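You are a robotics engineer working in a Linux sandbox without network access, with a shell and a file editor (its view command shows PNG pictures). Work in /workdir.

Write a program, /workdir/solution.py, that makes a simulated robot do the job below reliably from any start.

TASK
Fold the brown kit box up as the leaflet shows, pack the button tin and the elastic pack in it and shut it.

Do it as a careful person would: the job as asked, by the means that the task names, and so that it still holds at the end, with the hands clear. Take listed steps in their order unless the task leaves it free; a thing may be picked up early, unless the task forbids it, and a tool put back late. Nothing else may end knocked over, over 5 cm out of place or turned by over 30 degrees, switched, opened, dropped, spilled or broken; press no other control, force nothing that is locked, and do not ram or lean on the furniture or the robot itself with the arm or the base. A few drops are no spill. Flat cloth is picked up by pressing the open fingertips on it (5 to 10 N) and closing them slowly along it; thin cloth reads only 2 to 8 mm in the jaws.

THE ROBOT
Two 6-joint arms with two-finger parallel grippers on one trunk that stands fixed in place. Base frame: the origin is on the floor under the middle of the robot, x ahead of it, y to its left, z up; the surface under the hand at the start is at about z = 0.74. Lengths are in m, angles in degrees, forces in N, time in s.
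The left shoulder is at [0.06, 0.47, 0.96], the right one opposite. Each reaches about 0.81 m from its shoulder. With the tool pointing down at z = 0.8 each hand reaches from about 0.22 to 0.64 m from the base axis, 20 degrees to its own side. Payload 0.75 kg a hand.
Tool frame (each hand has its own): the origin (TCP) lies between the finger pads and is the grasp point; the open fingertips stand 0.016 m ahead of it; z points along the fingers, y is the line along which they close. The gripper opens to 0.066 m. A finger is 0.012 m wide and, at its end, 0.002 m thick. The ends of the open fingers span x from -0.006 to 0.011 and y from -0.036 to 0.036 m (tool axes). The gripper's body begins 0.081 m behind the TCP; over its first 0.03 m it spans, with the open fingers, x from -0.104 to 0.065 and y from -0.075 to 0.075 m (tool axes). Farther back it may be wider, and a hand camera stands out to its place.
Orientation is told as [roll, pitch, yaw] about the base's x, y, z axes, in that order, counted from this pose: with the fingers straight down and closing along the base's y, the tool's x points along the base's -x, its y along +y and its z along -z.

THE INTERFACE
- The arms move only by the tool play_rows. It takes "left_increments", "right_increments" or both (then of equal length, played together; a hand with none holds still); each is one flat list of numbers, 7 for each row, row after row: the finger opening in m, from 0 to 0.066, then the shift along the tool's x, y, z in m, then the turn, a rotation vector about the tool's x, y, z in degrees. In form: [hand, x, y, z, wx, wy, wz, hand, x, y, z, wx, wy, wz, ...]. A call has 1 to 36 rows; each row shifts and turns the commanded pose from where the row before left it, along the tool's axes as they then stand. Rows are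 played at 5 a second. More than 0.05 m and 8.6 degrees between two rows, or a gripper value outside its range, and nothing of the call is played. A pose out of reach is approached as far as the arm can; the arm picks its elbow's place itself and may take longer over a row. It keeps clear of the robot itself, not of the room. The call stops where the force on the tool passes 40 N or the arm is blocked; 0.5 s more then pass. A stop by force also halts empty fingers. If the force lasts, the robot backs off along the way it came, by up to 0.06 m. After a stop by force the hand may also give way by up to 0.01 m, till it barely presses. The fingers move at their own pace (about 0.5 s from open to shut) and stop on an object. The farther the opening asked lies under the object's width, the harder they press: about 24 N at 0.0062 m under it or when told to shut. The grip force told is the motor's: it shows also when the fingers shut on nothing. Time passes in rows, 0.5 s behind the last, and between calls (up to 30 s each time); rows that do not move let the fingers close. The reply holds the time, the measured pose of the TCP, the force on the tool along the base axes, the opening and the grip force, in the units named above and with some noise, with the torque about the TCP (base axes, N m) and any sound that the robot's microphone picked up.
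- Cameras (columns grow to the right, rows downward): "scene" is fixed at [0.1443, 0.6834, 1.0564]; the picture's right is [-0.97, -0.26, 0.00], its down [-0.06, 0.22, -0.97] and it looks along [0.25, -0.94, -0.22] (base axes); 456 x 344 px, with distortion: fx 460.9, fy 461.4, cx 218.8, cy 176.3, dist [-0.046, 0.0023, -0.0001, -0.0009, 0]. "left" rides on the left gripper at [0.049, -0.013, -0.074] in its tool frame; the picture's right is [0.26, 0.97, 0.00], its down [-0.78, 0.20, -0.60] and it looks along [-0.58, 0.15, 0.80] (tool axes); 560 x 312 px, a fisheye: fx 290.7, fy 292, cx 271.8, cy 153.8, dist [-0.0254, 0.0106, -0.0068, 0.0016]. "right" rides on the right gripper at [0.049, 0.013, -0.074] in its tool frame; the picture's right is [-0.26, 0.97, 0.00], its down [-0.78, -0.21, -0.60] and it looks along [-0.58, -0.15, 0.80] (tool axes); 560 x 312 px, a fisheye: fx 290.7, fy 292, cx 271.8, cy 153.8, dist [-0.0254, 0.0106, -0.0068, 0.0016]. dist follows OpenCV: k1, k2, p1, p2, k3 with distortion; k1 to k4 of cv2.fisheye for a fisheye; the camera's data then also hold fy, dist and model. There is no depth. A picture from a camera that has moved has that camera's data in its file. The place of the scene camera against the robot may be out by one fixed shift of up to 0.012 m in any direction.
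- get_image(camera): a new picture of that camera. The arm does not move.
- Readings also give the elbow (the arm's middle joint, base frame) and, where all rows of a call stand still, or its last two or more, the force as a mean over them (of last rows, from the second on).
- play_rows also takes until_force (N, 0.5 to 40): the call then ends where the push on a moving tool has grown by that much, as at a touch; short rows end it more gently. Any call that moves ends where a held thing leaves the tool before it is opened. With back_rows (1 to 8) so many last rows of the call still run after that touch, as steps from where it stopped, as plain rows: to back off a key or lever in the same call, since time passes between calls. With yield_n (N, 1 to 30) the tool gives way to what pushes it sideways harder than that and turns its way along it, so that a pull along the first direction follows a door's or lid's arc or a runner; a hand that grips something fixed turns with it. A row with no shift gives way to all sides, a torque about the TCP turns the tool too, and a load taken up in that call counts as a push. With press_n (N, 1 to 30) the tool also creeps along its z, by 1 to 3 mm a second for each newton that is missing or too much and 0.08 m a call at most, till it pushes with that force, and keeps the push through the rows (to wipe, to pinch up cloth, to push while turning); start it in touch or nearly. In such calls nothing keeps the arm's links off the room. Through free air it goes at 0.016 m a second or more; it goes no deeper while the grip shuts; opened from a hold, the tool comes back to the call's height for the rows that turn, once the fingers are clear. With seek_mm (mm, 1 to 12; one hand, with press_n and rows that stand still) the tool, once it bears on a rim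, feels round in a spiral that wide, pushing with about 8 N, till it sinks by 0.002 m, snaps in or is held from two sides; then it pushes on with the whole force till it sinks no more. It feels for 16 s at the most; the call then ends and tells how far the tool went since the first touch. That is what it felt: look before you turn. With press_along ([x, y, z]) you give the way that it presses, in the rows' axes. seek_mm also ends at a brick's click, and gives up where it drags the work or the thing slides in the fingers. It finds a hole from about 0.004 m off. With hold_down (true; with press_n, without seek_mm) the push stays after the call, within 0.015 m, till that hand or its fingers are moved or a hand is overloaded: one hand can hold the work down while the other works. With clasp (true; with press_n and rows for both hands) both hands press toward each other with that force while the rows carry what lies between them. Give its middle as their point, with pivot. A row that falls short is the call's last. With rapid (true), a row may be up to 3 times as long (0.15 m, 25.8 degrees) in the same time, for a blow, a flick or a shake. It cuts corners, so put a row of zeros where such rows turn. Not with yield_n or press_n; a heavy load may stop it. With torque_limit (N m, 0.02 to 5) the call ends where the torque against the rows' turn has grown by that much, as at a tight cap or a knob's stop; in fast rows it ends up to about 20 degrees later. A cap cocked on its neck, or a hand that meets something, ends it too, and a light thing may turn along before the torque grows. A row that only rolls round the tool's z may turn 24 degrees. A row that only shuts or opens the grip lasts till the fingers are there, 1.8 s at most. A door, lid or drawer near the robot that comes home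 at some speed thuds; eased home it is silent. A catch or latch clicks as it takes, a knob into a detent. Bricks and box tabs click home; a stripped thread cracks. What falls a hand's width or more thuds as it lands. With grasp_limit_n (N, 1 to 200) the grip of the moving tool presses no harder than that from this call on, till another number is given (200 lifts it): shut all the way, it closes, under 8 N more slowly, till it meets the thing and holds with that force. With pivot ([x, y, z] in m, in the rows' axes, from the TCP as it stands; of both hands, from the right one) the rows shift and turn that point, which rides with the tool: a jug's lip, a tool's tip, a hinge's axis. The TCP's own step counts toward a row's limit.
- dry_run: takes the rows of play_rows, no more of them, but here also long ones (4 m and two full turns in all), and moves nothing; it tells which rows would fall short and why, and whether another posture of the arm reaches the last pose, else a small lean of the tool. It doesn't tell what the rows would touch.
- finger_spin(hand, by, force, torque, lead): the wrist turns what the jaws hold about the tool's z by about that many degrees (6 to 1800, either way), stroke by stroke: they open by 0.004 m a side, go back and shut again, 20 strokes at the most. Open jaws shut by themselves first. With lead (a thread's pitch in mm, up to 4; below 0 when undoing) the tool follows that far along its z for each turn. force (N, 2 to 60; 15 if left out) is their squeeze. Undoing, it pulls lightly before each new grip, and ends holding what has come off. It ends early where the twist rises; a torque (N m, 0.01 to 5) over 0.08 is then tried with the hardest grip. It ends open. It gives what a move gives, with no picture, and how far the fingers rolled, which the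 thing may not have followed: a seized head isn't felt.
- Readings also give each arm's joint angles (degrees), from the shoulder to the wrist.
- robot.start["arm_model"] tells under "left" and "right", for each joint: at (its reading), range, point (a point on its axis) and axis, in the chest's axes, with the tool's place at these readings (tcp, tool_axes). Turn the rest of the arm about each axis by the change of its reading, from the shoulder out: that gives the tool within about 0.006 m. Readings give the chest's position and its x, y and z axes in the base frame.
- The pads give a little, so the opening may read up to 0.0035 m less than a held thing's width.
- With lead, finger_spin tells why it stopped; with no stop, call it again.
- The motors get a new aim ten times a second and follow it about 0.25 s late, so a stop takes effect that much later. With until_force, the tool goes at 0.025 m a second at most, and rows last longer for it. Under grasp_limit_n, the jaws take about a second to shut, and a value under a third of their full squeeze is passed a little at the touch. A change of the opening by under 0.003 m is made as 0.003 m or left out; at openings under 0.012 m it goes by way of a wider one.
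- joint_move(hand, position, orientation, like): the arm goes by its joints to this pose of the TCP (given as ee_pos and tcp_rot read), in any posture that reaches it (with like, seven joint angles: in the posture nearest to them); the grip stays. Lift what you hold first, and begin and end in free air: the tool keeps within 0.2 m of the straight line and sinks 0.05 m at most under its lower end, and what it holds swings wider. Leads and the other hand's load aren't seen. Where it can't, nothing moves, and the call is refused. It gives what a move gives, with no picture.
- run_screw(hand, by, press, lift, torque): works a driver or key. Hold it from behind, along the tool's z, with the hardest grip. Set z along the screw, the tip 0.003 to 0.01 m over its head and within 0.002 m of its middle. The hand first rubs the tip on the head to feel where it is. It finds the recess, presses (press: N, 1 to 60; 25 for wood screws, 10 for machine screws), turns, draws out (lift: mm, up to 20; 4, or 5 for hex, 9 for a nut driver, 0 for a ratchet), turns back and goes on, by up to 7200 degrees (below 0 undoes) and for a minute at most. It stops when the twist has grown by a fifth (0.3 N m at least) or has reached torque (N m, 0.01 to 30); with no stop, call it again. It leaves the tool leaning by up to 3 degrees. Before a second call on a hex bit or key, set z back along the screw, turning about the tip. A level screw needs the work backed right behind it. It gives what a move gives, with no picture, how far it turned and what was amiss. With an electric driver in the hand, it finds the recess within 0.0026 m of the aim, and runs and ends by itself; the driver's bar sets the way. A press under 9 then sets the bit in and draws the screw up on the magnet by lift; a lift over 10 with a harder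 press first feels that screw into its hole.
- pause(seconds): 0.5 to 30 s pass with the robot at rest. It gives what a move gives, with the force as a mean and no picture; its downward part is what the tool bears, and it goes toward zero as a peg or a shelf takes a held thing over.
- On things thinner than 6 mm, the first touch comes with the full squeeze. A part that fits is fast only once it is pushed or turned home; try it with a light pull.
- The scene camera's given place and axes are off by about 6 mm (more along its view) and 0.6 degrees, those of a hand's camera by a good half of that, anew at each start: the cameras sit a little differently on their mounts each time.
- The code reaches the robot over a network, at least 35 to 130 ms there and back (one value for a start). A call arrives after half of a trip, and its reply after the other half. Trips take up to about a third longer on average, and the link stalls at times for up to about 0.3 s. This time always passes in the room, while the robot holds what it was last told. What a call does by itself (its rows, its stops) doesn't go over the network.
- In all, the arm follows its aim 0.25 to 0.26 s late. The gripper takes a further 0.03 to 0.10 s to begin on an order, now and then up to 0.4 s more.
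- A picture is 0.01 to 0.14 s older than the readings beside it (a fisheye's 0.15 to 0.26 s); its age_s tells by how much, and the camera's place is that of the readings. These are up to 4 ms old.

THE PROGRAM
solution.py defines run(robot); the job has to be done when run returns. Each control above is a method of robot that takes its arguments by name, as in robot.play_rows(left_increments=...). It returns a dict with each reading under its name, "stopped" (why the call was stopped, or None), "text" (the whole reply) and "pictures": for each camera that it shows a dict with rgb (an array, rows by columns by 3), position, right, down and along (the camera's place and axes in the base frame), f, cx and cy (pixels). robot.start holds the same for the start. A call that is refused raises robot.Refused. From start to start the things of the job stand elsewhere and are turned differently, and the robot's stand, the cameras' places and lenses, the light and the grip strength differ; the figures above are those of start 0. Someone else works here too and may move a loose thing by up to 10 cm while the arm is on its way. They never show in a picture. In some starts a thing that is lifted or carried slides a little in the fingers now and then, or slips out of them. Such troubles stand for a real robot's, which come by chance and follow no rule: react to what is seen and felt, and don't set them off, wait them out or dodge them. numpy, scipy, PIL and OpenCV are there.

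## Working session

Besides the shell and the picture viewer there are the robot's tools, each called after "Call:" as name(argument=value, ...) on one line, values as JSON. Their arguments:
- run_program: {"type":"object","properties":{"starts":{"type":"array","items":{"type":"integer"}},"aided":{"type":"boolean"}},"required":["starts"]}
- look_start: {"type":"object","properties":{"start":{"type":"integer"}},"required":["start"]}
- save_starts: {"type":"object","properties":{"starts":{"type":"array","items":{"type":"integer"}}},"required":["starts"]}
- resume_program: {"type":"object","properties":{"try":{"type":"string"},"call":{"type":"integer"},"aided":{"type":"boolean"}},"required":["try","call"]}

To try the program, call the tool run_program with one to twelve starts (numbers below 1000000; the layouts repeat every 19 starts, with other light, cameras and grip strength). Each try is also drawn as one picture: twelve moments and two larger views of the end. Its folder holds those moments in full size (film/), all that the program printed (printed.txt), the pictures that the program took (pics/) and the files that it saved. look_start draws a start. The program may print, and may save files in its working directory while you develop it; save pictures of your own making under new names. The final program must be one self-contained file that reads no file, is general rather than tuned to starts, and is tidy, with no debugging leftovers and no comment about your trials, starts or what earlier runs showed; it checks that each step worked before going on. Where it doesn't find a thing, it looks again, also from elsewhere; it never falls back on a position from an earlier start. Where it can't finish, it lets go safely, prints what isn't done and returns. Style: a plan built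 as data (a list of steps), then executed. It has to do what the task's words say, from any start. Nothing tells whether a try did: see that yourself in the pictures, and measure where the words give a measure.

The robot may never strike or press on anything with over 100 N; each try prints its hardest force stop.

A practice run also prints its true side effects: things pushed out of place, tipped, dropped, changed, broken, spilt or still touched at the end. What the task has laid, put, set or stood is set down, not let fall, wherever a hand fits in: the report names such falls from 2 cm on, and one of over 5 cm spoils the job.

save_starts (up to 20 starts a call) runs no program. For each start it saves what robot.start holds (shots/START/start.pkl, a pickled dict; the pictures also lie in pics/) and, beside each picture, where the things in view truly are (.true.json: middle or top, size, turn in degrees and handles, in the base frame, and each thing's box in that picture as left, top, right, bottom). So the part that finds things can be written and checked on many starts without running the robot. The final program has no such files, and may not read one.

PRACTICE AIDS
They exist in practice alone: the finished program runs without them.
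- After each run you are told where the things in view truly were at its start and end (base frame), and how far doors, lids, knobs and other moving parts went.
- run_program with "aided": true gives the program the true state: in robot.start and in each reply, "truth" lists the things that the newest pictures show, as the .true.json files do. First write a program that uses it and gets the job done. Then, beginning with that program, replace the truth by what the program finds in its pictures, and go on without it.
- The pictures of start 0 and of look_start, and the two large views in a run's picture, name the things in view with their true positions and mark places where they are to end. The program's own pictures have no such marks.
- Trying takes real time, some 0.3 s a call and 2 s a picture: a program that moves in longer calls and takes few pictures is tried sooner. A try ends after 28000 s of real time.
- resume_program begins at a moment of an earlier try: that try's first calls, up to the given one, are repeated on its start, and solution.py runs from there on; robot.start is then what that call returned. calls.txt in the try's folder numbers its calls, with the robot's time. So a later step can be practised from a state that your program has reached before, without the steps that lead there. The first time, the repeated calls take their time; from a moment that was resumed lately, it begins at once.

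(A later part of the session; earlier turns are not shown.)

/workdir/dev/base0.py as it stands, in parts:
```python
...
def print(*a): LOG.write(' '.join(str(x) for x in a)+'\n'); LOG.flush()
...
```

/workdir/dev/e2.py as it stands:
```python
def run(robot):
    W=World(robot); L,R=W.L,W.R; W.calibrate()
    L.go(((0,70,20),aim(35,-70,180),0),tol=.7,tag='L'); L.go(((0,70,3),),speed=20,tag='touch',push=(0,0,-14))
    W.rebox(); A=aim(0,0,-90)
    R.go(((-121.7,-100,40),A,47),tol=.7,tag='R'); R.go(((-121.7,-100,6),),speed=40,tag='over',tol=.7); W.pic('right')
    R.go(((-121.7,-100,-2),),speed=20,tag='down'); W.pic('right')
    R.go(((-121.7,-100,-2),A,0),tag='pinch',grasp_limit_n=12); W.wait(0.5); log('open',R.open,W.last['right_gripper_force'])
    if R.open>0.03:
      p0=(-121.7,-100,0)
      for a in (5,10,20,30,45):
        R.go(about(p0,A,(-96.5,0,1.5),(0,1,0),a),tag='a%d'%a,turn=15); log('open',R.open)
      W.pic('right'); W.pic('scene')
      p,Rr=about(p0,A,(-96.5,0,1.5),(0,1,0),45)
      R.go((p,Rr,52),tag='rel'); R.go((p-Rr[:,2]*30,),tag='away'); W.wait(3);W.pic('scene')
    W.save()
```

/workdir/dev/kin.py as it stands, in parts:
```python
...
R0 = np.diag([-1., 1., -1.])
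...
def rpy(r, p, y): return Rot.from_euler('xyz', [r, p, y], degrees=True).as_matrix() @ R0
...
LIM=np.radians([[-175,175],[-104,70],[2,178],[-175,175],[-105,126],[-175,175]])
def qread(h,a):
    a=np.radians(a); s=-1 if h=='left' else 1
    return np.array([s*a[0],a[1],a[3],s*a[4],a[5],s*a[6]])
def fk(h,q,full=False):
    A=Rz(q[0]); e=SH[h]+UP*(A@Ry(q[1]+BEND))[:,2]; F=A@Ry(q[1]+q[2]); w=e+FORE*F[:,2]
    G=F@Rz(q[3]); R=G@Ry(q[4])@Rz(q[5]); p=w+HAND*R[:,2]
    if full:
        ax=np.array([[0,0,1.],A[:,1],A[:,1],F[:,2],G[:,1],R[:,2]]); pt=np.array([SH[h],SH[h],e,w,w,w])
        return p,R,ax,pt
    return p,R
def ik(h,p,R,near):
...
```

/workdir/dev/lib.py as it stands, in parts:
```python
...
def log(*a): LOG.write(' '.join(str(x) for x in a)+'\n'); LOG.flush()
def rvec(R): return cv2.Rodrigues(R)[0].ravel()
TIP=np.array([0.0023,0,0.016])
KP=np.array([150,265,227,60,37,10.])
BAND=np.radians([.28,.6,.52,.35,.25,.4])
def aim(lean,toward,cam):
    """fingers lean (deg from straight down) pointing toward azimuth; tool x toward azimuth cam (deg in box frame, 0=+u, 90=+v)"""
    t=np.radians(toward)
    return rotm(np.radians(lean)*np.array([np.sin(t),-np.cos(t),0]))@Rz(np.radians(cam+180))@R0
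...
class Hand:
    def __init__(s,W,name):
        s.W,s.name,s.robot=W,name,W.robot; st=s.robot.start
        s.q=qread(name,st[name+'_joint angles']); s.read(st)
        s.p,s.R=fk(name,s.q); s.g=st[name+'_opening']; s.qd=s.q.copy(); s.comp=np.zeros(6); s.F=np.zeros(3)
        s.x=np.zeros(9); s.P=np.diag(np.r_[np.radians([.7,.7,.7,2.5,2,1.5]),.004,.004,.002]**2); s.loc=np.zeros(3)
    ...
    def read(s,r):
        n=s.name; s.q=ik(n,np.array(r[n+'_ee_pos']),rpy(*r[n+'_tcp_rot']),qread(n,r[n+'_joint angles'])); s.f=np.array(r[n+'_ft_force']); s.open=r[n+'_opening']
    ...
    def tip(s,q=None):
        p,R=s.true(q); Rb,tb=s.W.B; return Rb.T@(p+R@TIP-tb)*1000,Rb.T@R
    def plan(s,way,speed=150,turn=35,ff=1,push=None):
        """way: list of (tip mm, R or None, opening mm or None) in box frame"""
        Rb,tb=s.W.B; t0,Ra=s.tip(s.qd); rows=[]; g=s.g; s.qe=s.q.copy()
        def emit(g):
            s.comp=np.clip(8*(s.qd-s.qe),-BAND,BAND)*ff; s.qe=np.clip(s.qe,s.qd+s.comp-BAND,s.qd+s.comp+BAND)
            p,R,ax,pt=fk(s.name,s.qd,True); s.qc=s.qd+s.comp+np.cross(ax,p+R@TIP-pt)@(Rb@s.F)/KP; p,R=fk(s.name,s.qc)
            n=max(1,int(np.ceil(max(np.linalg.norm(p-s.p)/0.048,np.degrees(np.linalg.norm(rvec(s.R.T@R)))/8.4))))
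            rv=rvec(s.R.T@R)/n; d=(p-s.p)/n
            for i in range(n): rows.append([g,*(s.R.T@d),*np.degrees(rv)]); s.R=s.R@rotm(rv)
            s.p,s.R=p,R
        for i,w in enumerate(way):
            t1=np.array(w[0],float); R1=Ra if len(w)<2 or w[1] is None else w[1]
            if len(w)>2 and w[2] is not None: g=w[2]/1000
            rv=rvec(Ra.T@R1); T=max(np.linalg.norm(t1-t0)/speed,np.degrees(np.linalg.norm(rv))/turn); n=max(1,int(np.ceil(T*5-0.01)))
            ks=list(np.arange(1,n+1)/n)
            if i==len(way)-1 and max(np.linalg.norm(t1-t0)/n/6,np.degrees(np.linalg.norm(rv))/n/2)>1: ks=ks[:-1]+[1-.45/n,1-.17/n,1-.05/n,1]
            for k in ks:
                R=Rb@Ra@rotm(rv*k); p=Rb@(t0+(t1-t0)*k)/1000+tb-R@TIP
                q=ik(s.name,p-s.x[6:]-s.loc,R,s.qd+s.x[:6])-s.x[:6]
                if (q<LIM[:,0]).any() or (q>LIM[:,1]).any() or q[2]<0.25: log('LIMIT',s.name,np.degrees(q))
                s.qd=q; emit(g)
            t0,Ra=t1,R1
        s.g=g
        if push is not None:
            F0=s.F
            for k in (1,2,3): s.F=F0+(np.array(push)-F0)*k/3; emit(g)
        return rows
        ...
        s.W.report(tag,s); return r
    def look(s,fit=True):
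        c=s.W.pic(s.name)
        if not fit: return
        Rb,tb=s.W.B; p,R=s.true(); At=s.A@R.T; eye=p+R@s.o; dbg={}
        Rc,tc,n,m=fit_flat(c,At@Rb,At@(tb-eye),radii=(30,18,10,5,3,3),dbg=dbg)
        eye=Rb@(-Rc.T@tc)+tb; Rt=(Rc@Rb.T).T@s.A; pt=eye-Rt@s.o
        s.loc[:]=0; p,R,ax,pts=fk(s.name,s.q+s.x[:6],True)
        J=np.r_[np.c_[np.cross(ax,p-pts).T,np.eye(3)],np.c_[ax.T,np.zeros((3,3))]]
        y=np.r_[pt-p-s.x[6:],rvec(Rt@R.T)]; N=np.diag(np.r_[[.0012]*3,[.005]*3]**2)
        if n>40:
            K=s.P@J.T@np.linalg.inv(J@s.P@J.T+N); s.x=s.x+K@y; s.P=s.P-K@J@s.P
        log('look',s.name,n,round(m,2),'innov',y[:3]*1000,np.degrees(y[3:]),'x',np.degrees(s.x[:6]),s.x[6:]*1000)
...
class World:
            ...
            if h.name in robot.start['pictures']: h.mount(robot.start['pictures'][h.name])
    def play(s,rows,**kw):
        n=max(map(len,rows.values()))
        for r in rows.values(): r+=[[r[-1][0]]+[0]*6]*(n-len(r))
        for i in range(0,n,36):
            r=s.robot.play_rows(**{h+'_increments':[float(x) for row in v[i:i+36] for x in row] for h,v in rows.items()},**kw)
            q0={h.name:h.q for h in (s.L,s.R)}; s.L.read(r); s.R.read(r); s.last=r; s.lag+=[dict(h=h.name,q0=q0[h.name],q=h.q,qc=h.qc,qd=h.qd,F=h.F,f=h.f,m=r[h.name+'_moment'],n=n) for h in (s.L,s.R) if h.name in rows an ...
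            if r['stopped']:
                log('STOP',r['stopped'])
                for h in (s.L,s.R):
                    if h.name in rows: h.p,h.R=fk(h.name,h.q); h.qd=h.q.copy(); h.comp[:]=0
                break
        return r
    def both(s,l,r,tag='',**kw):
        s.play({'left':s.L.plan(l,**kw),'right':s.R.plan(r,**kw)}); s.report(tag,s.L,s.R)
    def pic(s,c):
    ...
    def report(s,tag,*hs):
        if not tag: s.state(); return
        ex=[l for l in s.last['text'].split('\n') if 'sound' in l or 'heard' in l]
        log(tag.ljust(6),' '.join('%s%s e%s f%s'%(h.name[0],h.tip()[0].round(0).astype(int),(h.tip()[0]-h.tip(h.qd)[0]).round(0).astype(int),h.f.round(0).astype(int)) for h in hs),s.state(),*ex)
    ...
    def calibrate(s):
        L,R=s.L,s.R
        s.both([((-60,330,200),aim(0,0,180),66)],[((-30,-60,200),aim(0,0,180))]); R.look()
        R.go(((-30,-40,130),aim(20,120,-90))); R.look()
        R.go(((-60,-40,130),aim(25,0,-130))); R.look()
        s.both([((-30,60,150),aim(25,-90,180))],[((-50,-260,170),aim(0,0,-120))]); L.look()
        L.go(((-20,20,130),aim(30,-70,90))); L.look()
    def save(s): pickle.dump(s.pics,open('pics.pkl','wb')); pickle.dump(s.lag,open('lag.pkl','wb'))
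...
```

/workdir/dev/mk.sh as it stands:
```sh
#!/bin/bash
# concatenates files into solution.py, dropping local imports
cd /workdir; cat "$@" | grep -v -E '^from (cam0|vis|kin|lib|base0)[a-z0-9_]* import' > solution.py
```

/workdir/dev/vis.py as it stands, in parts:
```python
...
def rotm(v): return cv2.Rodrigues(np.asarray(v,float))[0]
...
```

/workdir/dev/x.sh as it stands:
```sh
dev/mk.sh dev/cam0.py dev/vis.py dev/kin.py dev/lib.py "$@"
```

```bash
cd /workdir; python3 - <<'EOF'
import pickle,numpy as np
for i in range(0,19,2):
    s=pickle.load(open(f'shots/{i}/start.pkl','rb'))
    for h in ('left','right'):
        a=s[h+'_joint angles']; print(i,h[0],s[h+'_ee_pos'],s[h+'_tcp_rot'],a,round(a[1]+a[3]+a[5],1),s[h+'_ft_force'],s[h+'_moment'])
s=pickle.load(open(f'shots/3/start.pkl','rb'))
for h in ('left','right'): print(s[h+'_ee_pos'],s[h+'_tcp_rot'],s[h+'_joint angles'],s['arm_model'][h]['tcp'],s['arm_model'][h]['tool_axes'],[j['at'] for j in s['arm_model'][h]['joints']])
EOF
```

```text
0 l [0.3343, 0.1148, 1.0176] [1.0, 0.8, -0.2] [52.3, 18.9, 0.0, 72.6, 0.0, 89.9, 52.0] 181.4 [0.0, -0.7, -0.3] [0.0, 0.03, 0.03]
0 r [0.3745, -0.2389, 0.9708] [-0.8, 0.9, 0.2] [36.3, 8.8, 0.0, 96.1, 0.0, 76.4, 36.1] 181.3 [-0.8, -0.5, 0.1] [0.05, 0.0, -0.01]
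2 l [0.3294, 0.1274, 1.0079] [1.0, 0.9, -0.2] [51.8, 16.3, 0.0, 78.2, 0.1, 86.9, 51.6] 181.4 [-0.5, 0.0, -0.9] [-0.02, -0.05, -0.03]
2 r [0.3139, -0.1619, 1.0397] [-0.8, 0.8, 0.3] [50.5, 8.5, 0.0, 83.0, 0.1, 89.6, 50.1] 181.1 [0.5, 0.2, 0.0] [-0.02, -0.01, -0.01]
4 l [0.2778, 0.0826, 1.049] [1.1, 0.7, -0.2] [60.6, 18.2, 0.0, 67.6, 0.1, 95.6, 60.4] 181.4 [-0.2, -0.6, 0.0] [0.03, 0.0, 0.03]
4 r [0.3216, -0.1463, 1.0556] [-0.9, 0.8, 0.4] [51.0, 12.0, 0.0, 75.3, 0.1, 94.0, 50.6] 181.3 [-0.5, -0.1, -0.2] [-0.02, -0.04, 0.01]
6 l [0.3506, 0.2285, 1.0177] [0.7, 0.8, -0.1] [39.7, 4.7, 0.0, 92.3, 0.0, 84.1, 39.6] 181.1 [-0.4, 0.3, -0.8] [-0.03, 0.05, -0.01]
6 r [0.3411, -0.0879, 1.0168] [-1.0, 0.8, 0.3] [53.6, 24.6, 0.0, 63.7, 0.1, 93.0, 53.3] 181.3 [-0.1, -0.1, -0.2] [0.0, 0.0, -0.02]
8 l [0.3205, 0.1498, 1.0373] [1.0, 0.7, -0.2] [50.9, 11.3, 0.0, 79.8, 0.0, 90.2, 50.6] 181.3 [0.1, 0.8, -0.2] [0.02, -0.01, 0.03]
8 r [0.386, -0.1571, 0.9751] [-0.8, 0.9, 0.2] [43.8, 20.3, 0.0, 78.6, 0.0, 82.4, 43.5] 181.3 [-0.5, 0.5, -0.4] [-0.05, 0.01, -0.01]
10 l [0.3506, 0.2279, 1.0643] [0.8, 0.8, -0.2] [39.9, 4.5, 0.0, 83.8, -0.1, 93.0, 39.6] 181.3 [0.4, -0.2, -0.5] [0.07, 0.03, 0.0]
10 r [0.2853, -0.044, 1.0665] [-1.1, 0.6, 0.4] [62.1, 28.3, 0.0, 48.0, 0.1, 104.9, 61.7] 181.2 [-1.1, -0.7, -0.3] [0.01, 0.0, 0.0]
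12 l [0.3464, 0.2341, 1.0493] [0.7, 0.9, -0.1] [39.5, 3.0, 0.0, 88.4, 0.0, 89.7, 39.3] 181.1 [0.3, 0.0, 0.1] [-0.02, 0.01, 0.01]
12 r [0.3406, -0.0909, 1.022] [-0.9, 0.8, 0.4] [53.4, 23.9, 0.0, 64.0, 0.2, 93.4, 52.9] 181.3 [0.4, -0.2, 0.0] [0.07, 0.03, 0.02]
14 l [0.376, 0.1821, 1.0003] [0.9, 0.8, -0.2] [42.4, 14.7, 0.0, 82.0, -0.1, 84.6, 42.1] 181.3 [-0.9, -0.5, 0.4] [-0.01, 0.04, 0.0]
14 r [0.3198, -0.1496, 1.0302] [-0.9, 0.8, 0.3] [50.9, 11.2, 0.0, 81.2, 0.1, 88.8, 50.6] 181.2 [-0.3, -0.4, 0.1] [-0.01, 0.0, 0.02]
16 l [0.3397, 0.0973, 1.03] [1.0, 0.8, -0.3] [53.1, 22.8, 0.0, 64.2, 0.1, 94.4, 52.8] 181.4 [0.7, 0.5, -0.3] [0.07, 0.0, 0.02]
16 r [0.3512, -0.3003, 0.9722] [-0.6, 1.0, 0.2] [30.3, -0.9, 0.0, 108.2, 0.0, 73.9, 30.0] 181.2 [0.0, -0.4, 0.8] [0.02, -0.04, 0.0]
18 l [0.3448, 0.2364, 0.9856] [0.8, 0.9, -0.2] [39.4, 4.1, 0.0, 99.3, 0.0, 77.8, 39.2] 181.2 [-0.2, -0.1, 0.0] [-0.02, 0.04, 0.03]
18 r [0.336, -0.1061, 0.9909] [-1.0, 0.8, 0.3] [52.8, 20.9, 0.0, 74.6, 0.1, 85.9, 52.4] 181.4 [0.0, -0.1, -0.4] [-0.01, -0.03, 0.01]Traceback (most recent call last):
  File "<stdin>", line 7, in <module>
KeyError: 'joints'
```

```bash
cd /workdir
cat > dev/e_sag.py <<'EOF'
def run(robot):
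    rng=np.random.default_rng(1); st=robot.start; out=[]; H={}
    for h in ('left','right'):
        q=ik(h,np.array(st[h+'_ee_pos']),rpy(*st[h+'_tcp_rot']),qread(h,st[h+'_joint angles'])); H[h]=dict(q=q,T=fk(h,q))
    def rec(r): out.append({h:dict(T=H[h]['T'],qc=H[h]['q'],p=r[h+'_ee_pos'],rot=r[h+'_tcp_rot'],ja=r[h+'_joint angles'],f=r[h+'_ft_force'],m=r[h+'_moment']) for h in H})
    rec(st)
    def move(qs,n):
        rows={}
        for h,q1 in qs.items():
            q0=H[h]['q']; p,R=H[h]['T']; rows[h]=[]
            for k in range(1,n+1):
                s=k/n; s=s*s*(3-2*s); p1,R1=fk(h,q0+(q1-q0)*s); rows[h]+=[0.066,*(R.T@(p1-p)),*np.degrees(rvec(R.T@R1))]; p,R=p1,R1
            H[h]=dict(q=q1,T=(p,R))
        r=robot.play_rows(**{h+'_increments':[float(x) for x in v] for h,v in rows.items()})
        if r['stopped']: log('STOP',r['stopped'])
        return r
    for i in range(26):
        qs={}
        for h,sg in (('left',1),('right',-1)):
            while 1:
                p=np.array([rng.uniform(.32,.5),sg*rng.uniform(.2,.5),rng.uniform(.9,1.02)])
                R=aim(rng.uniform(0,50),rng.uniform(-180,180),rng.uniform(90,270)); q=ik(h,p,R,H[h]['q'])
                w=p-.2*R[:,2]
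                if abs(q[3])<1.3 and q[4]>0.3 and q[4]<2 and q[2]>.6 and abs(q[5])<2.6 and abs(w[1])>.2 and w[0]>.25 and w[0]<.55: break
            qs[h]=q
        n=int(max(np.degrees(np.abs(qs[h]-H[h]['q']).sum())/5 for h in qs))+3
        n=min(n,36)
        try: rec(move(qs,n))
        except robot.Refused as e: log(e); break
        for j in range(3):
            d={h:np.radians(2.5)*rng.choice([-1,1],6) for h in qs}
            rec(move({h:H[h]['q']+d[h] for h in qs},7))
    pickle.dump(out,open('sag.pkl','wb'))
EOF
dev/x.sh dev/e_sag.py
```

```text
(no output)
```

Call:
run_program(starts=[3,41], aided=true)

```text
start 3: the program ran to its end; ended at 348 s after 104 calls; force stops 0; side effects: none; picture: runs/013_start3/film.png
truly, at the start (base frame, m): brown kit box middle [0.449, -0.103, 0.741], turned -180.0 degrees; button tin middle [0.456, 0.234, 0.755], turned 40.0 degrees; brown kit box inside top [0.449, -0.104, 0.743], turned -180.0 degrees; elastic pack middle [0.407, 0.302, 0.755], turned 31.0 degrees; brown kit box right side middle [0.328, -0.103, 0.741], turned to 0.0 degrees (shut 90.0, open 0.0); brown kit box right front ear middle [0.328, 0.01, 0.741], turned to -0.0 degrees (shut 90.0, open 0.0); notions tray middle [0.432, 0.268, 0.746], turned 36.0 degrees; brown kit box inner wall middle [0.449, 0.064, 0.741], turned to -0.0 degrees (shut 90.0, open 0.0); brown kit box wall top middle [0.449, 0.036, 0.741], turned to -0.0 degrees (shut 90.0, open 0.0); brown kit box right back ear middle [0.328, -0.214, 0.741], turned to 0.0 degrees (shut 90.0, open 0.0); brown kit box front wall middle [0.449, 0.009, 0.741], turned to -0.0 degrees (shut 90.0, open 0.0); brown kit box back wall middle [0.449, -0.214, 0.741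], turned to -0.0 degrees (shut 90.0, open 0.0); brown kit box right lid wing middle [0.338, -0.323, 0.741], turned to 0.0 degrees (shut 90.0, open 0.0); brown kit box left front ear middle [0.57, 0.01, 0.741], turned to -0.0 degrees (shut 90.0, open 0.0); brown kit box left side middle [0.57, -0.103, 0.741], turned to 0.0 degrees (shut 90.0, open 0.0)
truly, at the end (base frame, m): brown kit box middle [0.449, -0.103, 0.741], turned -180.0 degrees; button tin middle [0.456, 0.234, 0.755], turned 40.0 degrees; brown kit box inside top [0.449, -0.104, 0.743], turned -180.0 degrees; elastic pack middle [0.407, 0.302, 0.755], turned 31.0 degrees; brown kit box lid flap middle [0.449, -0.422, 0.741], turned to 0.0 degrees (shut 90.0, open 0.0); brown kit box lid middle [0.449, -0.32, 0.741], turned to 0.0 degrees (shut 90.0, open 0.0); brown kit box left lid wing middle [0.56, -0.323, 0.741], turned to 0.0 degrees (shut 90.0, open 0.0); brown kit box right lid wing middle [0.338, -0.323, 0.741], turned to 0.0 degrees (shut 90.0, open 0.0); notions tray middle [0.432, 0.268, 0.746], turned 36.0 degrees; brown kit box back wall middle [0.449, -0.214, 0.741], turned to -0.0 degrees (shut 90.0, open 0.0); brown kit box left back ear middle [0.57, -0.213, 0.741], turned to 0.0 degrees (shut 90.0, open 0.0); brown kit box right back ear middle [0.328, -0.214, 0.741], turned to 0.0 degrees (shut 90.0, open 0.0); yellow t-shirt middle [0.759, 0.365, 0.776], its own corners (two of the hem, then the upper outer ends) [[0.755, 0.444, 0.745], [0.763, 0.372, 0.745], [0.661, 0.316, 0.745], [0.836, 0.42, 0.745]], the middle of its top edge [0.736, 0.281, 0.749], 21% lying open; laundry tray middle [0.75, 0.368, 0.777], turned 180.0 degrees
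truly, parts that move: brown kit box right side turns from 90 (shut) to 0 (open) degrees: 0 at the start, 0 to 0 on the way, 0 at the end; brown kit box right front ear turns from 90 (shut) to 0 (open) degrees: -0 at the start, -0 to -0 on the way, -0 at the end; brown kit box inner wall turns from 90 (shut) to 0 (open) degrees: -0 at the start, -0 to -0 on the way, -0 at the end; brown kit box wall top turns from 90 (shut) to 0 (open) degrees: -0 at the start, -0 to -0 on the way, -0 at the end; brown kit box right back ear turns from 90 (shut) to 0 (open) degrees: 0 at the start, 0 to 0 on the way, 0 at the end; brown kit box front wall turns from 90 (shut) to 0 (open) degrees: -0 at the start, -0 to -0 on the way, -0 at the end; brown kit box back wall turns from 90 (shut) to 0 (open) degrees: -0 at the start, -0 to -0 on the way, -0 at the end; brown kit box right lid wing turns from 90 (shut) to 0 (open) degrees: 0 at the start, 0 to 0 on the way, 0 at the end

start 41: the program ran to its end; ended at 345 s after 104 calls; force stops 0; side effects: none; picture: runs/013_start41/film.png
truly, at the start (base frame, m): brown kit box middle [0.449, -0.103, 0.741], turned -180.0 degrees; button tin middle [0.456, 0.234, 0.755], turned 40.0 degrees; brown kit box inside top [0.449, -0.104, 0.743], turned -180.0 degrees; elastic pack middle [0.407, 0.302, 0.755], turned 31.0 degrees; brown kit box right side middle [0.328, -0.103, 0.741], turned to 0.0 degrees (shut 90.0, open 0.0); brown kit box right front ear middle [0.328, 0.01, 0.741], turned to -0.0 degrees (shut 90.0, open 0.0); brown kit box front wall middle [0.449, 0.009, 0.741], turned to -0.0 degrees (shut 90.0, open 0.0); notions tray middle [0.432, 0.268, 0.746], turned 36.0 degrees; brown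 kit box wall top middle [0.449, 0.036, 0.741], turned to -0.0 degrees (shut 90.0, open 0.0); brown kit box right back ear middle [0.328, -0.214, 0.741], turned to 0.0 degrees (shut 90.0, open 0.0); brown kit box inner wall middle [0.449, 0.064, 0.741], turned to -0.0 degrees (shut 90.0, open 0.0); brown kit box back wall middle [0.449, -0.214, 0.741], turned to -0.0 degrees (shut 90.0, open 0.0); brown kit box left side middle [0.57, -0.103, 0.741], turned to 0.0 degrees (shut 90.0, open 0.0); brown kit box left front ear middle [0.57, 0.01, 0.741], turned to -0.0 degrees (shut 90.0, open 0.0); brown kit box right lid wing middle [0.338, -0.323, 0.741], turned to 0.0 degrees (shut 90.0, open 0.0); brown kit box left back ear middle [0.57, -0.213, 0.741], turned to 0.0 degrees (shut 90.0, open 0.0)
truly, at the end (base frame, m): brown kit box middle [0.449, -0.103, 0.741], turned -180.0 degrees; button tin middle [0.456, 0.234, 0.755], turned 40.0 degrees; brown kit box inside top [0.449, -0.104, 0.743], turned -180.0 degrees; elastic pack middle [0.407, 0.302, 0.755], turned 31.0 degrees; brown kit box lid flap middle [0.449, -0.422, 0.741], turned to 0.0 degrees (shut 90.0, open 0.0); brown kit box lid middle [0.449, -0.32, 0.741], turned to 0.0 degrees (shut 90.0, open 0.0); brown kit box left lid wing middle [0.56, -0.323, 0.741], turned to 0.0 degrees (shut 90.0, open 0.0); brown kit box right lid wing middle [0.338, -0.323, 0.741], turned to 0.0 degrees (shut 90.0, open 0.0); notions tray middle [0.432, 0.268, 0.746], turned 36.0 degrees; brown kit box back wall middle [0.449, -0.214, 0.741], turned to -0.0 degrees (shut 90.0, open 0.0); brown kit box left back ear middle [0.57, -0.213, 0.741], turned to 0.0 degrees (shut 90.0, open 0.0); brown kit box right back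 ear middle [0.328, -0.214, 0.741], turned to 0.0 degrees (shut 90.0, open 0.0); yellow t-shirt middle [0.759, 0.365, 0.776], its own corners (two of the hem, then the upper outer ends) [[0.755, 0.444, 0.745], [0.763, 0.372, 0.745], [0.661, 0.316, 0.745], [0.836, 0.42, 0.745]], the middle of its top edge [0.736, 0.281, 0.749], 21% lying open; laundry tray middle [0.75, 0.368, 0.777], turned 180.0 degrees
truly, parts that move: brown kit box right side turns from 90 (shut) to 0 (open) degrees: 0 at the start, 0 to 0 on the way, 0 at the end; brown kit box right front ear turns from 90 (shut) to 0 (open) degrees: -0 at the start, -0 to -0 on the way, -0 at the end; brown kit box front wall turns from 90 (shut) to 0 (open) degrees: -0 at the start, -0 to -0 on the way, -0 at the end; brown kit box wall top turns from 90 (shut) to 0 (open) degrees: -0 at the start, -0 to -0 on the way, -0 at the end; brown kit box right back ear turns from 90 (shut) to 0 (open) degrees: 0 at the start, 0 to 0 on the way, 0 at the end; brown kit box inner wall turns from 90 (shut) to 0 (open) degrees: -0 at the start, -0 to -0 on the way, -0 at the end; brown kit box back wall turns from 90 (shut) to 0 (open) degrees: -0 at the start, -0 to -0 on the way, -0 at the end; brown kit box left side turns from 90 (shut) to 0 (open) degrees: 0 at the start, 0 to 0 on the way, 0 at the end
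```

```bash
cd /workdir; cat > dev/t_sag.py <<'EOF'
import sys,pickle,numpy as np
sys.path.insert(0,'dev')
from kin import *
from scipy.optimize import least_squares
np.set_printoptions(precision=3, suppress=True, linewidth=200)
def grav(h,q,m):
    p,R,ax,pt=fk(h,q,True); e,w=pt[2],pt[3]; s=pt[0]
    # first moments about each joint
    hand=R@np.array([m[3],0,m[2]]); fore=(w-e)*m[1]; up=(e-s)*m[0]
    M=np.array([0*up,up+fore+hand,fore+hand,hand,hand,hand])
    return np.einsum('ij,ij->i',ax,np.cross(M,[0,0,-9.81]))
S=[]
for st in (3,41):
    D=pickle.load(open(f'runs/013_start{st}/sag.pkl','rb'))
    for h in ('left','right'):
        T0=D[0][h]['T']; Q=[];
        for d in D:
            d=d[h]; q=ik(h,np.array(d['p']),rpy(*d['rot']),qread(h,d['ja'])); d['q']=q
        S.append((h,[d[h] for d in D]))
h,D=S[0]
print(np.degrees([d['q']-qread(h,d['ja']) for d in D]).std(0),np.degrees([d['q']-qread(h,d['ja']) for d in D]).mean(0))
for h,D in S:
    p0,R0_=D[0]['T']; dR=R0@R0_.T
    for d in D:
        p,R=d['T']; d['c0']=ik(h,p0+dR@(p-p0),dR@R,d['q']); P,RR,ax,pt=fk(h,d['q'],True); d['J']=np.r_[np.cross(ax,P-pt).T,ax.T]; d['Ji']=np.linalg.inv(d['J'])
        d['tau']=-d['J'].T@np.r_[d['f'],d['m']]
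    # linear fit: c0+Ji[:, :3]@t - q = sag + band*sign
    X=[];Y=[]
    for i,d in enumerate(D[1:],1):
        if i%4==1: continue
        sg=np.sign(d['qc']-D[i-1]['qc']); G=np.stack([grav(h,d['q'],e) for e in np.eye(4)],1)
        for j in range(6):
            x=np.zeros(3+6*6); x[:3]=-d['Ji'][j,:3]; x[3+6*j:3+6*j+4]=-G[j]; x[3+6*j+4]=sg[j]; x[3+6*j+5]=1; X.append(x); Y.append((d['c0']-d['q'])[j])
    X=np.array(X);Y=np.array(Y); b=np.linalg.solve(X.T@X+1e-3*np.eye(X.shape[1]),X.T@Y); r=(Y-X@b).reshape(-1,6)
    print(h,'t',b[:3]*1000); print(np.c_[b[3:].reshape(6,6)[:,:4]*1000,np.degrees(b[3:].reshape(6,6)[:,4:]),np.degrees(r.std(0))])
pickle.dump(S,open('dev/sagS.pkl','wb'))
EOF
python3 dev/t_sag.py
```

```text
[0.041 0.044 0.052 0.074 0.057 0.081] [-0.003  0.008  0.016  0.012 -0.05  -0.059]
left t [ 0.272 -0.373  9.084]
[[ 0.     0.     0.     0.     0.34   0.009  0.117]
 [ 4.326 -0.011 -0.002 -0.106  0.521 -0.731  0.2  ]
 [ 0.     6.085  0.114  0.025  0.456  0.406  0.176]
 [ 0.     0.     0.595  0.038  0.131 -0.124  0.2  ]
 [ 0.     0.     0.542  0.161  0.085  0.149  0.192]
 [ 0.     0.    -0.     0.045  0.289 -0.016  0.221]]
right t [ 2.15  -2.509 11.253]
[[ 0.     0.     0.     0.     0.288 -0.415  0.11 ]
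 [ 7.017  1.592  0.4   -0.066  0.571 -0.434  0.124]
 [ 0.     2.313  0.638 -0.097  0.448 -0.039  0.157]
 [ 0.     0.     0.73   0.106  0.197 -0.066  0.144]
 [ 0.     0.     0.304  0.095  0.121  0.084  0.159]
 [ 0.     0.    -0.    -0.119  0.237  0.012  0.208]]
left t [ 1.258 -1.135 10.032]
[[ 0.     0.     0.     0.     0.37  -0.016  0.114]
 [ 6.167  0.441  0.281 -0.035  0.525 -0.548  0.188]
 [ 0.     2.315  0.37   0.041  0.493 -0.239  0.199]
 [ 0.     0.     0.772  0.01   0.168 -0.152  0.202]
 [ 0.     0.     0.351  0.025  0.122  0.192  0.18 ]
 [ 0.     0.    -0.     0.145  0.284 -0.028  0.228]]
right t [ 1.986 -0.247  9.968]
[[ 0.     0.     0.     0.     0.263 -0.318  0.114]
 [ 5.274  7.32   0.14  -0.108  0.569  0.591  0.143]
 [ 0.    -4.676  0.772  0.073  0.414 -0.997  0.204]
 [ 0.     0.     0.486  0.099  0.195  0.007  0.148]
 [ 0.     0.     0.195 -0.091  0.14  -0.094  0.207]
 [ 0.     0.    -0.    -0.108  0.247 -0.058  0.177]]
```

```bash
cd /workdir; cat > dev/t_sag2.py <<'EOF'
import sys,pickle,numpy as np
sys.path.insert(0,'dev')
from kin import *
np.set_printoptions(precision=3, suppress=True, linewidth=200)
S=pickle.load(open('dev/sagS.pkl','rb'))
def G(h,q):
    p,R,ax,pt=fk(h,q,True); e,w=pt[2],pt[3]; s=pt[0]
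    V=np.array([e-s,w-e,R[:,2]*.1,R[:,0]*.1])
    return np.einsum('ij,kj->ik',ax,np.cross(V,[0,0,-9.81]))*np.array([[0,0,0,0],[1,1,1,1],[0,1,1,1],[0,0,1,1],[0,0,1,1],[0,0,0,1]])
for mode in ('tau','sign','sign+load'):
    X=[];Y=[];big=[]
    for k,(h,D) in enumerate(S):
        for i,d in enumerate(D):
            if i==0 and mode!='tau': continue
            sg=np.sign(d['qc']-D[i-1]['qc']); g=G(h,d['q']); big.append(i%4==1)
            for j in range(6):
                x=np.zeros(24+6*6); x[6*k:6*k+6]=-d['Ji'][j]; o=24+6*j; x[o:o+4]=-g[j]
                x[o+4]=d['tau'][j] if mode=='tau' else sg[j]
                if mode=='sign+load': x[o+5]=sg[j]*abs(g[j]@[2,1.5,1,0])
                X.append(x); Y.append((d['c0']-d['q'])[j])
    X=np.array(X);Y=np.array(Y); big=np.array(big); w=np.repeat(~big,6)*1.
    b=np.linalg.solve(X.T@(X*w[:,None])+1e-5*np.eye(X.shape[1]),X.T@(Y*w)); r=(Y-X@b).reshape(-1,6)
    print(mode); print(np.c_[b[:24].reshape(4,6)[:,:3]*1000,np.degrees(b[:24].reshape(4,6)[:,3:])]); B=b[24:].reshape(6,6)
    print(np.c_[B[:,:4]*1000,1/B[:,4] if mode=='tau' else np.degrees(B[:,4]),np.degrees(B[:,5]),np.degrees(r[~big].std(0)),np.degrees(r[big].std(0))])
h,D=S[0]
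for i in range(1,14): print(np.sign(D[i]['qc']-D[i-1]['qc']),D[i]['tau'],np.degrees(D[i]['c0']-D[i]['q']))
EOF
python3 dev/t_sag2.py
```

```text
tau
[[ 0.778 -0.181  8.338  0.104  0.007 -0.017]
 [ 2.345 -0.217 11.487  0.091 -0.093  0.319]
 [ 1.497 -0.763  9.165  0.124  0.009 -0.036]
 [ 2.841  1.596 12.587  0.09  -0.352  0.189]]
[[    0.        0.        0.        0.      167.217     0.        0.291     0.312]
 [    3.764     5.251    -0.564     5.177   212.829     0.        0.475     0.579]
 [    0.        3.666     5.472     0.51    291.558     0.        0.253     0.212]
 [    0.        0.        9.532     1.127   402.711     0.        0.243     0.22 ]
 [    0.        0.        4.829     1.963 14030.126     0.        0.232     0.219]
 [    0.        0.        0.       -0.153    22.997     0.        0.263     0.265]]
sign
[[ 0.399 -0.045  8.482  0.101 -0.008 -0.007]
 [ 2.005  0.016 11.076  0.065 -0.023  0.361]
 [ 1.115 -0.595  9.355  0.122 -0.005 -0.021]
 [ 2.452  1.51  11.986  0.052 -0.244  0.2  ]]
[[ 0.     0.     0.     0.     0.313  0.     0.126  0.133]
 [ 5.721  4.15   0.869 -0.336  0.549  0.     0.183  0.175]
 [ 0.     2.872  5.656 -1.041  0.457  0.     0.205  0.217]
 [ 0.     0.     8.685  0.788  0.169  0.     0.18   0.167]
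 [ 0.     0.     3.525  1.749  0.12   0.     0.201  0.199]
 [ 0.     0.     0.    -0.856  0.268  0.     0.211  0.234]]
sign+load
[[ 0.368 -0.049  8.383  0.105  0.007 -0.009]
 [ 1.935  0.02  11.22   0.071 -0.039  0.366]
 [ 1.084 -0.599  9.257  0.125  0.011 -0.024]
 [ 2.381  1.514 12.131  0.058 -0.26   0.204]]
[[ 0.     0.     0.     0.     0.314  0.     0.125  0.132]
 [ 4.902  4.623 -0.614  0.497  0.07   0.084  0.162  0.166]
 [ 0.     2.816  5.81  -1.032  0.376  0.02   0.205  0.218]
 [ 0.     0.     8.654  0.838  0.149  0.105  0.179  0.165]
 [ 0.     0.     3.418  1.763  0.105  0.069  0.2    0.2  ]
 [ 0.     0.     0.    -0.824  0.268  0.     0.211  0.234]]
[ 1.  1.  1. -1. -1.  1.] [0.06  0.961 1.638 0.733 0.152 0.001] [ 0.549  0.57   0.774 -0.934 -0.749  1.903]
[ 1. -1. -1.  1. -1. -1.] [ 0.25  -1.847 -1.578 -0.557  0.194  0.015] [ 0.252 -0.73  -0.119 -0.628 -0.943  0.756]
[ 1. -1.  1. -1. -1.  1.] [-0.7   -0.388  2.191  0.669  1.423  0.078] [ 0.464 -0.678  0.989 -1.131 -1.085  1.705]
[ 1.  1. -1.  1. -1.  1.] [ 1.454 -0.05  -2.753 -0.376 -1.755  0.138] [ 0.558  0.438 -0.142 -0.626 -0.981  1.726]
[-1. -1.  1.  1.  1. -1.] [-0.055 -0.103  2.306 -0.074  1.623 -0.047] [-0.325 -0.534  1.016  0.221 -1.508 -0.583]
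[-1. -1.  1.  1. -1.  1.] [-0.249  0.304  2.755 -0.112  1.511  0.145] [-0.329 -0.7    1.179  0.261 -1.683  0.164]
[-1. -1. -1. -1. -1.  1.] [-0.478 -1.164 -0.985 -0.263 -0.039  0.029] [-0.327 -0.768  0.13  -0.034 -1.387  0.215]
[ 1. -1.  1. -1.  1.  1.] [0.356 0.325 2.511 0.187 1.386 0.021] [ 0.585 -0.654  1.273 -0.373 -1.575  0.309]
[ 1.  1. -1. -1.  1.  1.] [ 1.04  -0.025 -2.052 -0.4   -1.006  0.124] [ 0.359 -0.108  0.105 -0.081 -0.893  1.107]
[ 1.  1. -1.  1. -1.  1.] [ 1.165 -0.198 -2.55  -0.239 -1.4    0.117] [ 0.484 -0.117  0.221 -0.005 -1.02   1.009]
[ 1.  1. -1. -1.  1.  1.] [ 1.403  0.137 -2.393 -0.355 -1.371  0.136] [ 0.562 -0.127  0.245 -0.136 -0.903  1.318]
[-1.  1.  1. -1.  1. -1.] [ 0.026  0.554 -0.113 -0.082 -0.304 -0.078] [-0.111  0.055  0.887 -0.264 -0.899  0.879]
[-1. -1.  1.  1. -1. -1.] [ 0.753  0.02   2.252 -0.435  1.242 -0.057] [-0.291 -0.455  1.033  0.652 -1.391 -1.249]
```

```bash
cd /workdir; ls runs/012_start3/pics/*.png | tail -3; python3 - <<'EOF'
import cv2,glob,numpy as np
f=sorted(glob.glob('runs/012_start3/pics/*right.png'))[-2:]
ims=[cv2.resize(cv2.imread(x)[50:170,150:390],None,fx=3,fy=3,interpolation=cv2.INTER_CUBIC) for x in f]
cv2.imwrite('v/a.png',np.clip(np.hstack(ims)*1.3,0,255).astype(np.uint8))
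EOF
```

```text
runs/012_start3/pics/012_left.png
runs/012_start3/pics/033_right.png
runs/012_start3/pics/035_right.png
```

View /workdir/v/a.png

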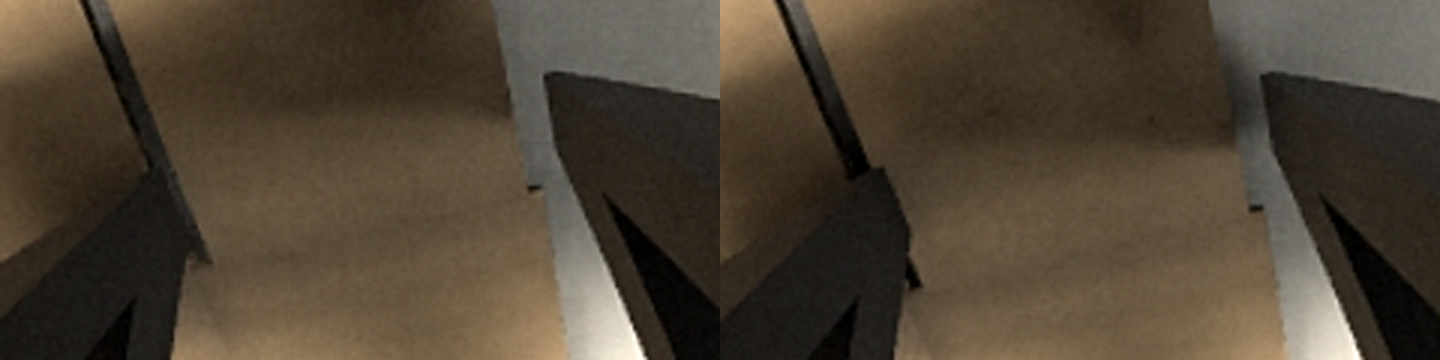

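```bash
cd /workdir; python3 - <<'EOF'
s=open('dev/lib.py').read()
s=s.replace("BAND=np.radians([.28,.6,.52,.35,.25,.4])","""BAND=np.radians([.31,.55,.46,.17,.12,.27])
SAG=np.array([[0,0,0,0],[5.5,4.3,.6,0],[0,2.85,5.7,-1],[0,0,8.7,.8],[0,0,3.5,1.75],[0,0,0,0]])/1000
def sag(h,q):
    p,R,ax,pt=fk(h,q,True); V=np.array([pt[2]-pt[0],pt[3]-pt[2],R[:,2]*.1,R[:,0]*.1])
    return (SAG*(ax@np.cross(V,[0,0,9.81]).T)).sum(1)""")
s=s.replace("s.p,s.R=fk(name,s.q); s.g=","s.p,s.R=fk(name,s.q+sag(name,s.q)); s.R=R0.copy(); s.slow=np.zeros(6); s.fast=np.zeros(6); s.dir=np.zeros(6); s.g=")
a=s.index('    def plan(s,way'); b=s.index('    def look(s')
new='''    def emit(s,rows,g):
        Rb,tb=s.W.B
        p,R,ax,pt=fk(s.name,s.qd,True); s.qc=s.qd+sag(s.name,s.qd)+s.slow+s.fast+s.dir*BAND+np.cross(ax,p+R@TIP-pt)@(Rb@s.F)/KP; p,R=fk(s.name,s.qc)
        n=max(1,int(np.ceil(max(np.linalg.norm(p-s.p)/0.048,np.degrees(np.linalg.norm(rvec(s.R.T@R)))/8.4))))
        rv=rvec(s.R.T@R)/n; d=(p-s.p)/n
        for i in range(n): rows.append([g,*(s.R.T@d),*np.degrees(rv)]); s.R=s.R@rotm(rv)
        s.p,s.R=p,R
    def plan(s,way,speed=150,turn=35,ff=1,push=None):
        """way: list of (tip mm, R or None, opening mm or None) in box frame"""
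        Rb,tb=s.W.B; t0,Ra=s.tip(s.qd); rows=[]; g=s.g
        for i,w in enumerate(way):
            t1=np.array(w[0],float); R1=Ra if len(w)<2 or w[1] is None else w[1]
            if len(w)>2 and w[2] is not None: g=w[2]/1000
            rv=rvec(Ra.T@R1); T=max(np.linalg.norm(t1-t0)/speed,np.degrees(np.linalg.norm(rv))/turn); n=max(1,int(np.ceil(T*5-0.01)))
            ks=list(np.arange(1,n+1)/n)
            if i==len(way)-1 and max(np.linalg.norm(t1-t0)/n/6,np.degrees(np.linalg.norm(rv))/n/2)>1: ks=ks[:-1]+[1-.45/n,1-.17/n,1-.05/n,1]
            for k in ks:
                R=Rb@Ra@rotm(rv*k); p=Rb@(t0+(t1-t0)*k)/1000+tb-R@TIP
                q=ik(s.name,p-s.x[6:]-s.loc,R,s.qd+s.x[:6])-s.x[:6]
                if (q<LIM[:,0]).any() or (q>LIM[:,1]).any() or q[2]<0.25: log('LIMIT',s.name,np.degrees(q))
                s.dir=np.clip(s.dir+(q-s.qd)/np.radians(.05),-1,1); s.fast*=np.exp(-np.abs(q-s.qd).max()/.15); s.qd=q; s.emit(rows,g)
            t0,Ra=t1,R1
        s.g=g
        if push is not None:
            F0=s.F
            for k in (1,2,3): s.F=F0+(np.array(push)-F0)*k/3; s.emit(rows,g)
        return rows
    def settle(s,tol):
        for i in range(6):
            e=s.tip()[0]-s.tip(s.qd)[0]; dq=s.qd-s.q
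            if np.linalg.norm(e)<tol: break
            log('  settle',e,np.degrees(dq)*10,s.dir)
            sg=np.sign(dq); act=np.abs(dq)*[.45,.45,.35,.2,.2,.02]>.0002
            same=act&(sg*s.dir>.9); rev=act&~same
            s.fast+=np.where(act,dq,0)-np.where(rev,.25*sg*BAND,0); s.dir=np.where(act,sg,s.dir)
            rows=[]; s.emit(rows,s.g); s.W.play({s.name:rows},free=False)
    def go(s,*way,tag='',speed=150,turn=35,ff=1,push=None,tol=None,**kw):
        r=s.W.play({s.name:s.plan(way,speed,turn,ff,push)},free=bool(tol),**kw)
        if tol:
            s.learn(); s.settle(tol)
        s.W.report(tag,s); return r
    def learn(s):
        d=.25*np.clip(s.qd-s.q+s.fast,-.01,.01); s.slow+=d; s.fast-=d
'''
s=s[:a]+new+s[b:]
s=s.replace("def play(s,rows,**kw):","def play(s,rows,free=False,**kw):").replace("F=h.F,","F=h.F,free=free,dir=h.dir,")
s=s.replace("h.p,h.R=fk(h.name,h.q); h.qd=h.q.copy(); h.comp[:]=0","h.p,h.R=fk(h.name,h.q+sag(h.name,h.q)+h.slow); h.qd=h.q.copy(); h.dir[:]=0; h.fast[:]=0")
s=s.replace("s.play({'left':s.L.plan(l,**kw),'right':s.R.plan(r,**kw)}); s.report","s.play({'left':s.L.plan(l,**kw),'right':s.R.plan(r,**kw)},free=True); s.L.learn(); s.R.learn(); s.report")
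s=s.replace("aim(20,120,-90)))","aim(20,120,-90)),tol=9)").replace("aim(25,0,-130)))","aim(25,0,-130)),tol=9)").replace("aim(30,-70,90)))","aim(30,-70,90)),tol=9)")
open('dev/lib.py','w').write(s)
s=open('dev/e2.py').read()
s=s.replace("R.go(((-121.7,-100,40),A,47),tol=.7,tag='R'); R.go(((-121.7,-100,6),),speed=40,tag='over',tol=.7)","R.go(((-121.7,-100,40),A,49),tol=.7,tag='R'); R.go(((-121.7,-100,6),),speed=40,tag='over',tol=.5)")
open('dev/e2.py','w').write(s)
EOF
dev/x.sh dev/e2.py
```

```text
(no output)
```

Call:
run_program(starts=[3], aided=true)

```text
start 3: the program ran to its end; ended at 56 s after 39 calls; force stops 0; side effects: none; picture: runs/014_start3/film.png
truly, at the start (base frame, m): brown kit box middle [0.449, -0.103, 0.741], turned -180.0 degrees; button tin middle [0.456, 0.234, 0.755], turned 40.0 degrees; brown kit box inside top [0.449, -0.104, 0.743], turned -180.0 degrees; elastic pack middle [0.407, 0.302, 0.755], turned 31.0 degrees; brown kit box right side middle [0.328, -0.103, 0.741], turned to 0.0 degrees (shut 90.0, open 0.0); brown kit box right front ear middle [0.328, 0.01, 0.741], turned to -0.0 degrees (shut 90.0, open 0.0); notions tray middle [0.432, 0.268, 0.746], turned 36.0 degrees; brown kit box inner wall middle [0.449, 0.064, 0.741], turned to -0.0 degrees (shut 90.0, open 0.0); brown kit box wall top middle [0.449, 0.036, 0.741], turned to -0.0 degrees (shut 90.0, open 0.0); brown kit box right back ear middle [0.328, -0.214, 0.741], turned to 0.0 degrees (shut 90.0, open 0.0); brown kit box front wall middle [0.449, 0.009, 0.741], turned to -0.0 degrees (shut 90.0, open 0.0); brown kit box back wall middle [0.449, -0.214, 0.741], turned to -0.0 degrees (shut 90.0, open 0.0); brown kit box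 right lid wing middle [0.338, -0.323, 0.741], turned to 0.0 degrees (shut 90.0, open 0.0); brown kit box left front ear middle [0.57, 0.01, 0.741], turned to -0.0 degrees (shut 90.0, open 0.0); brown kit box left side middle [0.57, -0.103, 0.741], turned to 0.0 degrees (shut 90.0, open 0.0)
truly, at the end (base frame, m): brown kit box middle [0.448, -0.103, 0.741], turned 179.0 degrees; button tin middle [0.456, 0.234, 0.755], turned 40.0 degrees; brown kit box inside top [0.448, -0.104, 0.743], turned 179.0 degrees; elastic pack middle [0.407, 0.302, 0.755], turned 31.0 degrees; brown kit box front wall middle [0.449, 0.009, 0.742], turned to 0.4 degrees (shut 90.0, open 0.0); brown kit box wall top middle [0.45, 0.036, 0.742], turned to -0.0 degrees (shut 90.0, open 0.0); brown kit box right back ear middle [0.325, -0.212, 0.742], turned to 0.6 degrees (shut 90.0, open 0.0); brown kit box inner wall middle [0.45, 0.064, 0.742], turned to -0.0 degrees (shut 90.0, open 0.0); brown kit box back wall middle [0.446, -0.214, 0.742], turned to 0.0 degrees (shut 90.0, open 0.0); brown kit box right side middle [0.327, -0.101, 0.742], turned to 0.0 degrees (shut 90.0, open 0.0); brown kit box right front ear middle [0.328, 0.011, 0.742], turned to 0.2 degrees (shut 90.0, open 0.0); brown kit box left front ear middle [0.57, 0.008, 0.742], turned to 0.3 degrees (shut 90.0, open 0.0); brown kit box right lid wing middle [0.334, -0.322, 0.742], turned to 0.0 degrees (shut 90.0, open 0.0); brown kit box left side middle [0.569, -0.104, 0.742], turned to 0.1 degrees (shut 90.0, open 0.0); brown kit box lid middle [0.445, -0.32, 0.742], turned to -0.0 degrees (shut 90.0, open 0.0); brown kit box left back ear middle [0.567, -0.215, 0.742], turned to 0.0 degrees (shut 90.0, open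 0.0)
truly, parts that move: brown kit box right side turns from 90 (shut) to 0 (open) degrees: 0 at the start, 0 to 9.8 on the way, 0 at the end; brown kit box right front ear turns from 90 (shut) to 0 (open) degrees: -0 at the start, -0 to 0.2 on the way, 0.2 at the end; brown kit box inner wall turns from 90 (shut) to 0 (open) degrees: -0 at the start, -0 to -0 on the way, -0 at the end; brown kit box wall top turns from 90 (shut) to 0 (open) degrees: -0 at the start, -0 to -0 on the way, -0 at the end; brown kit box right back ear turns from 90 (shut) to 0 (open) degrees: 0 at the start, 0 to 2.2 on the way, 0.6 at the end; brown kit box front wall turns from 90 (shut) to 0 (open) degrees: -0 at the start, -0 to 0.4 on the way, 0.4 at the end; brown kit box back wall turns from 90 (shut) to 0 (open) degrees: -0 at the start, -0.2 to -0 on the way, 0 at the end; brown kit box right lid wing turns from 90 (shut) to 0 (open) degrees: 0 at the start, 0 to 0 on the way, 0 at the end
```

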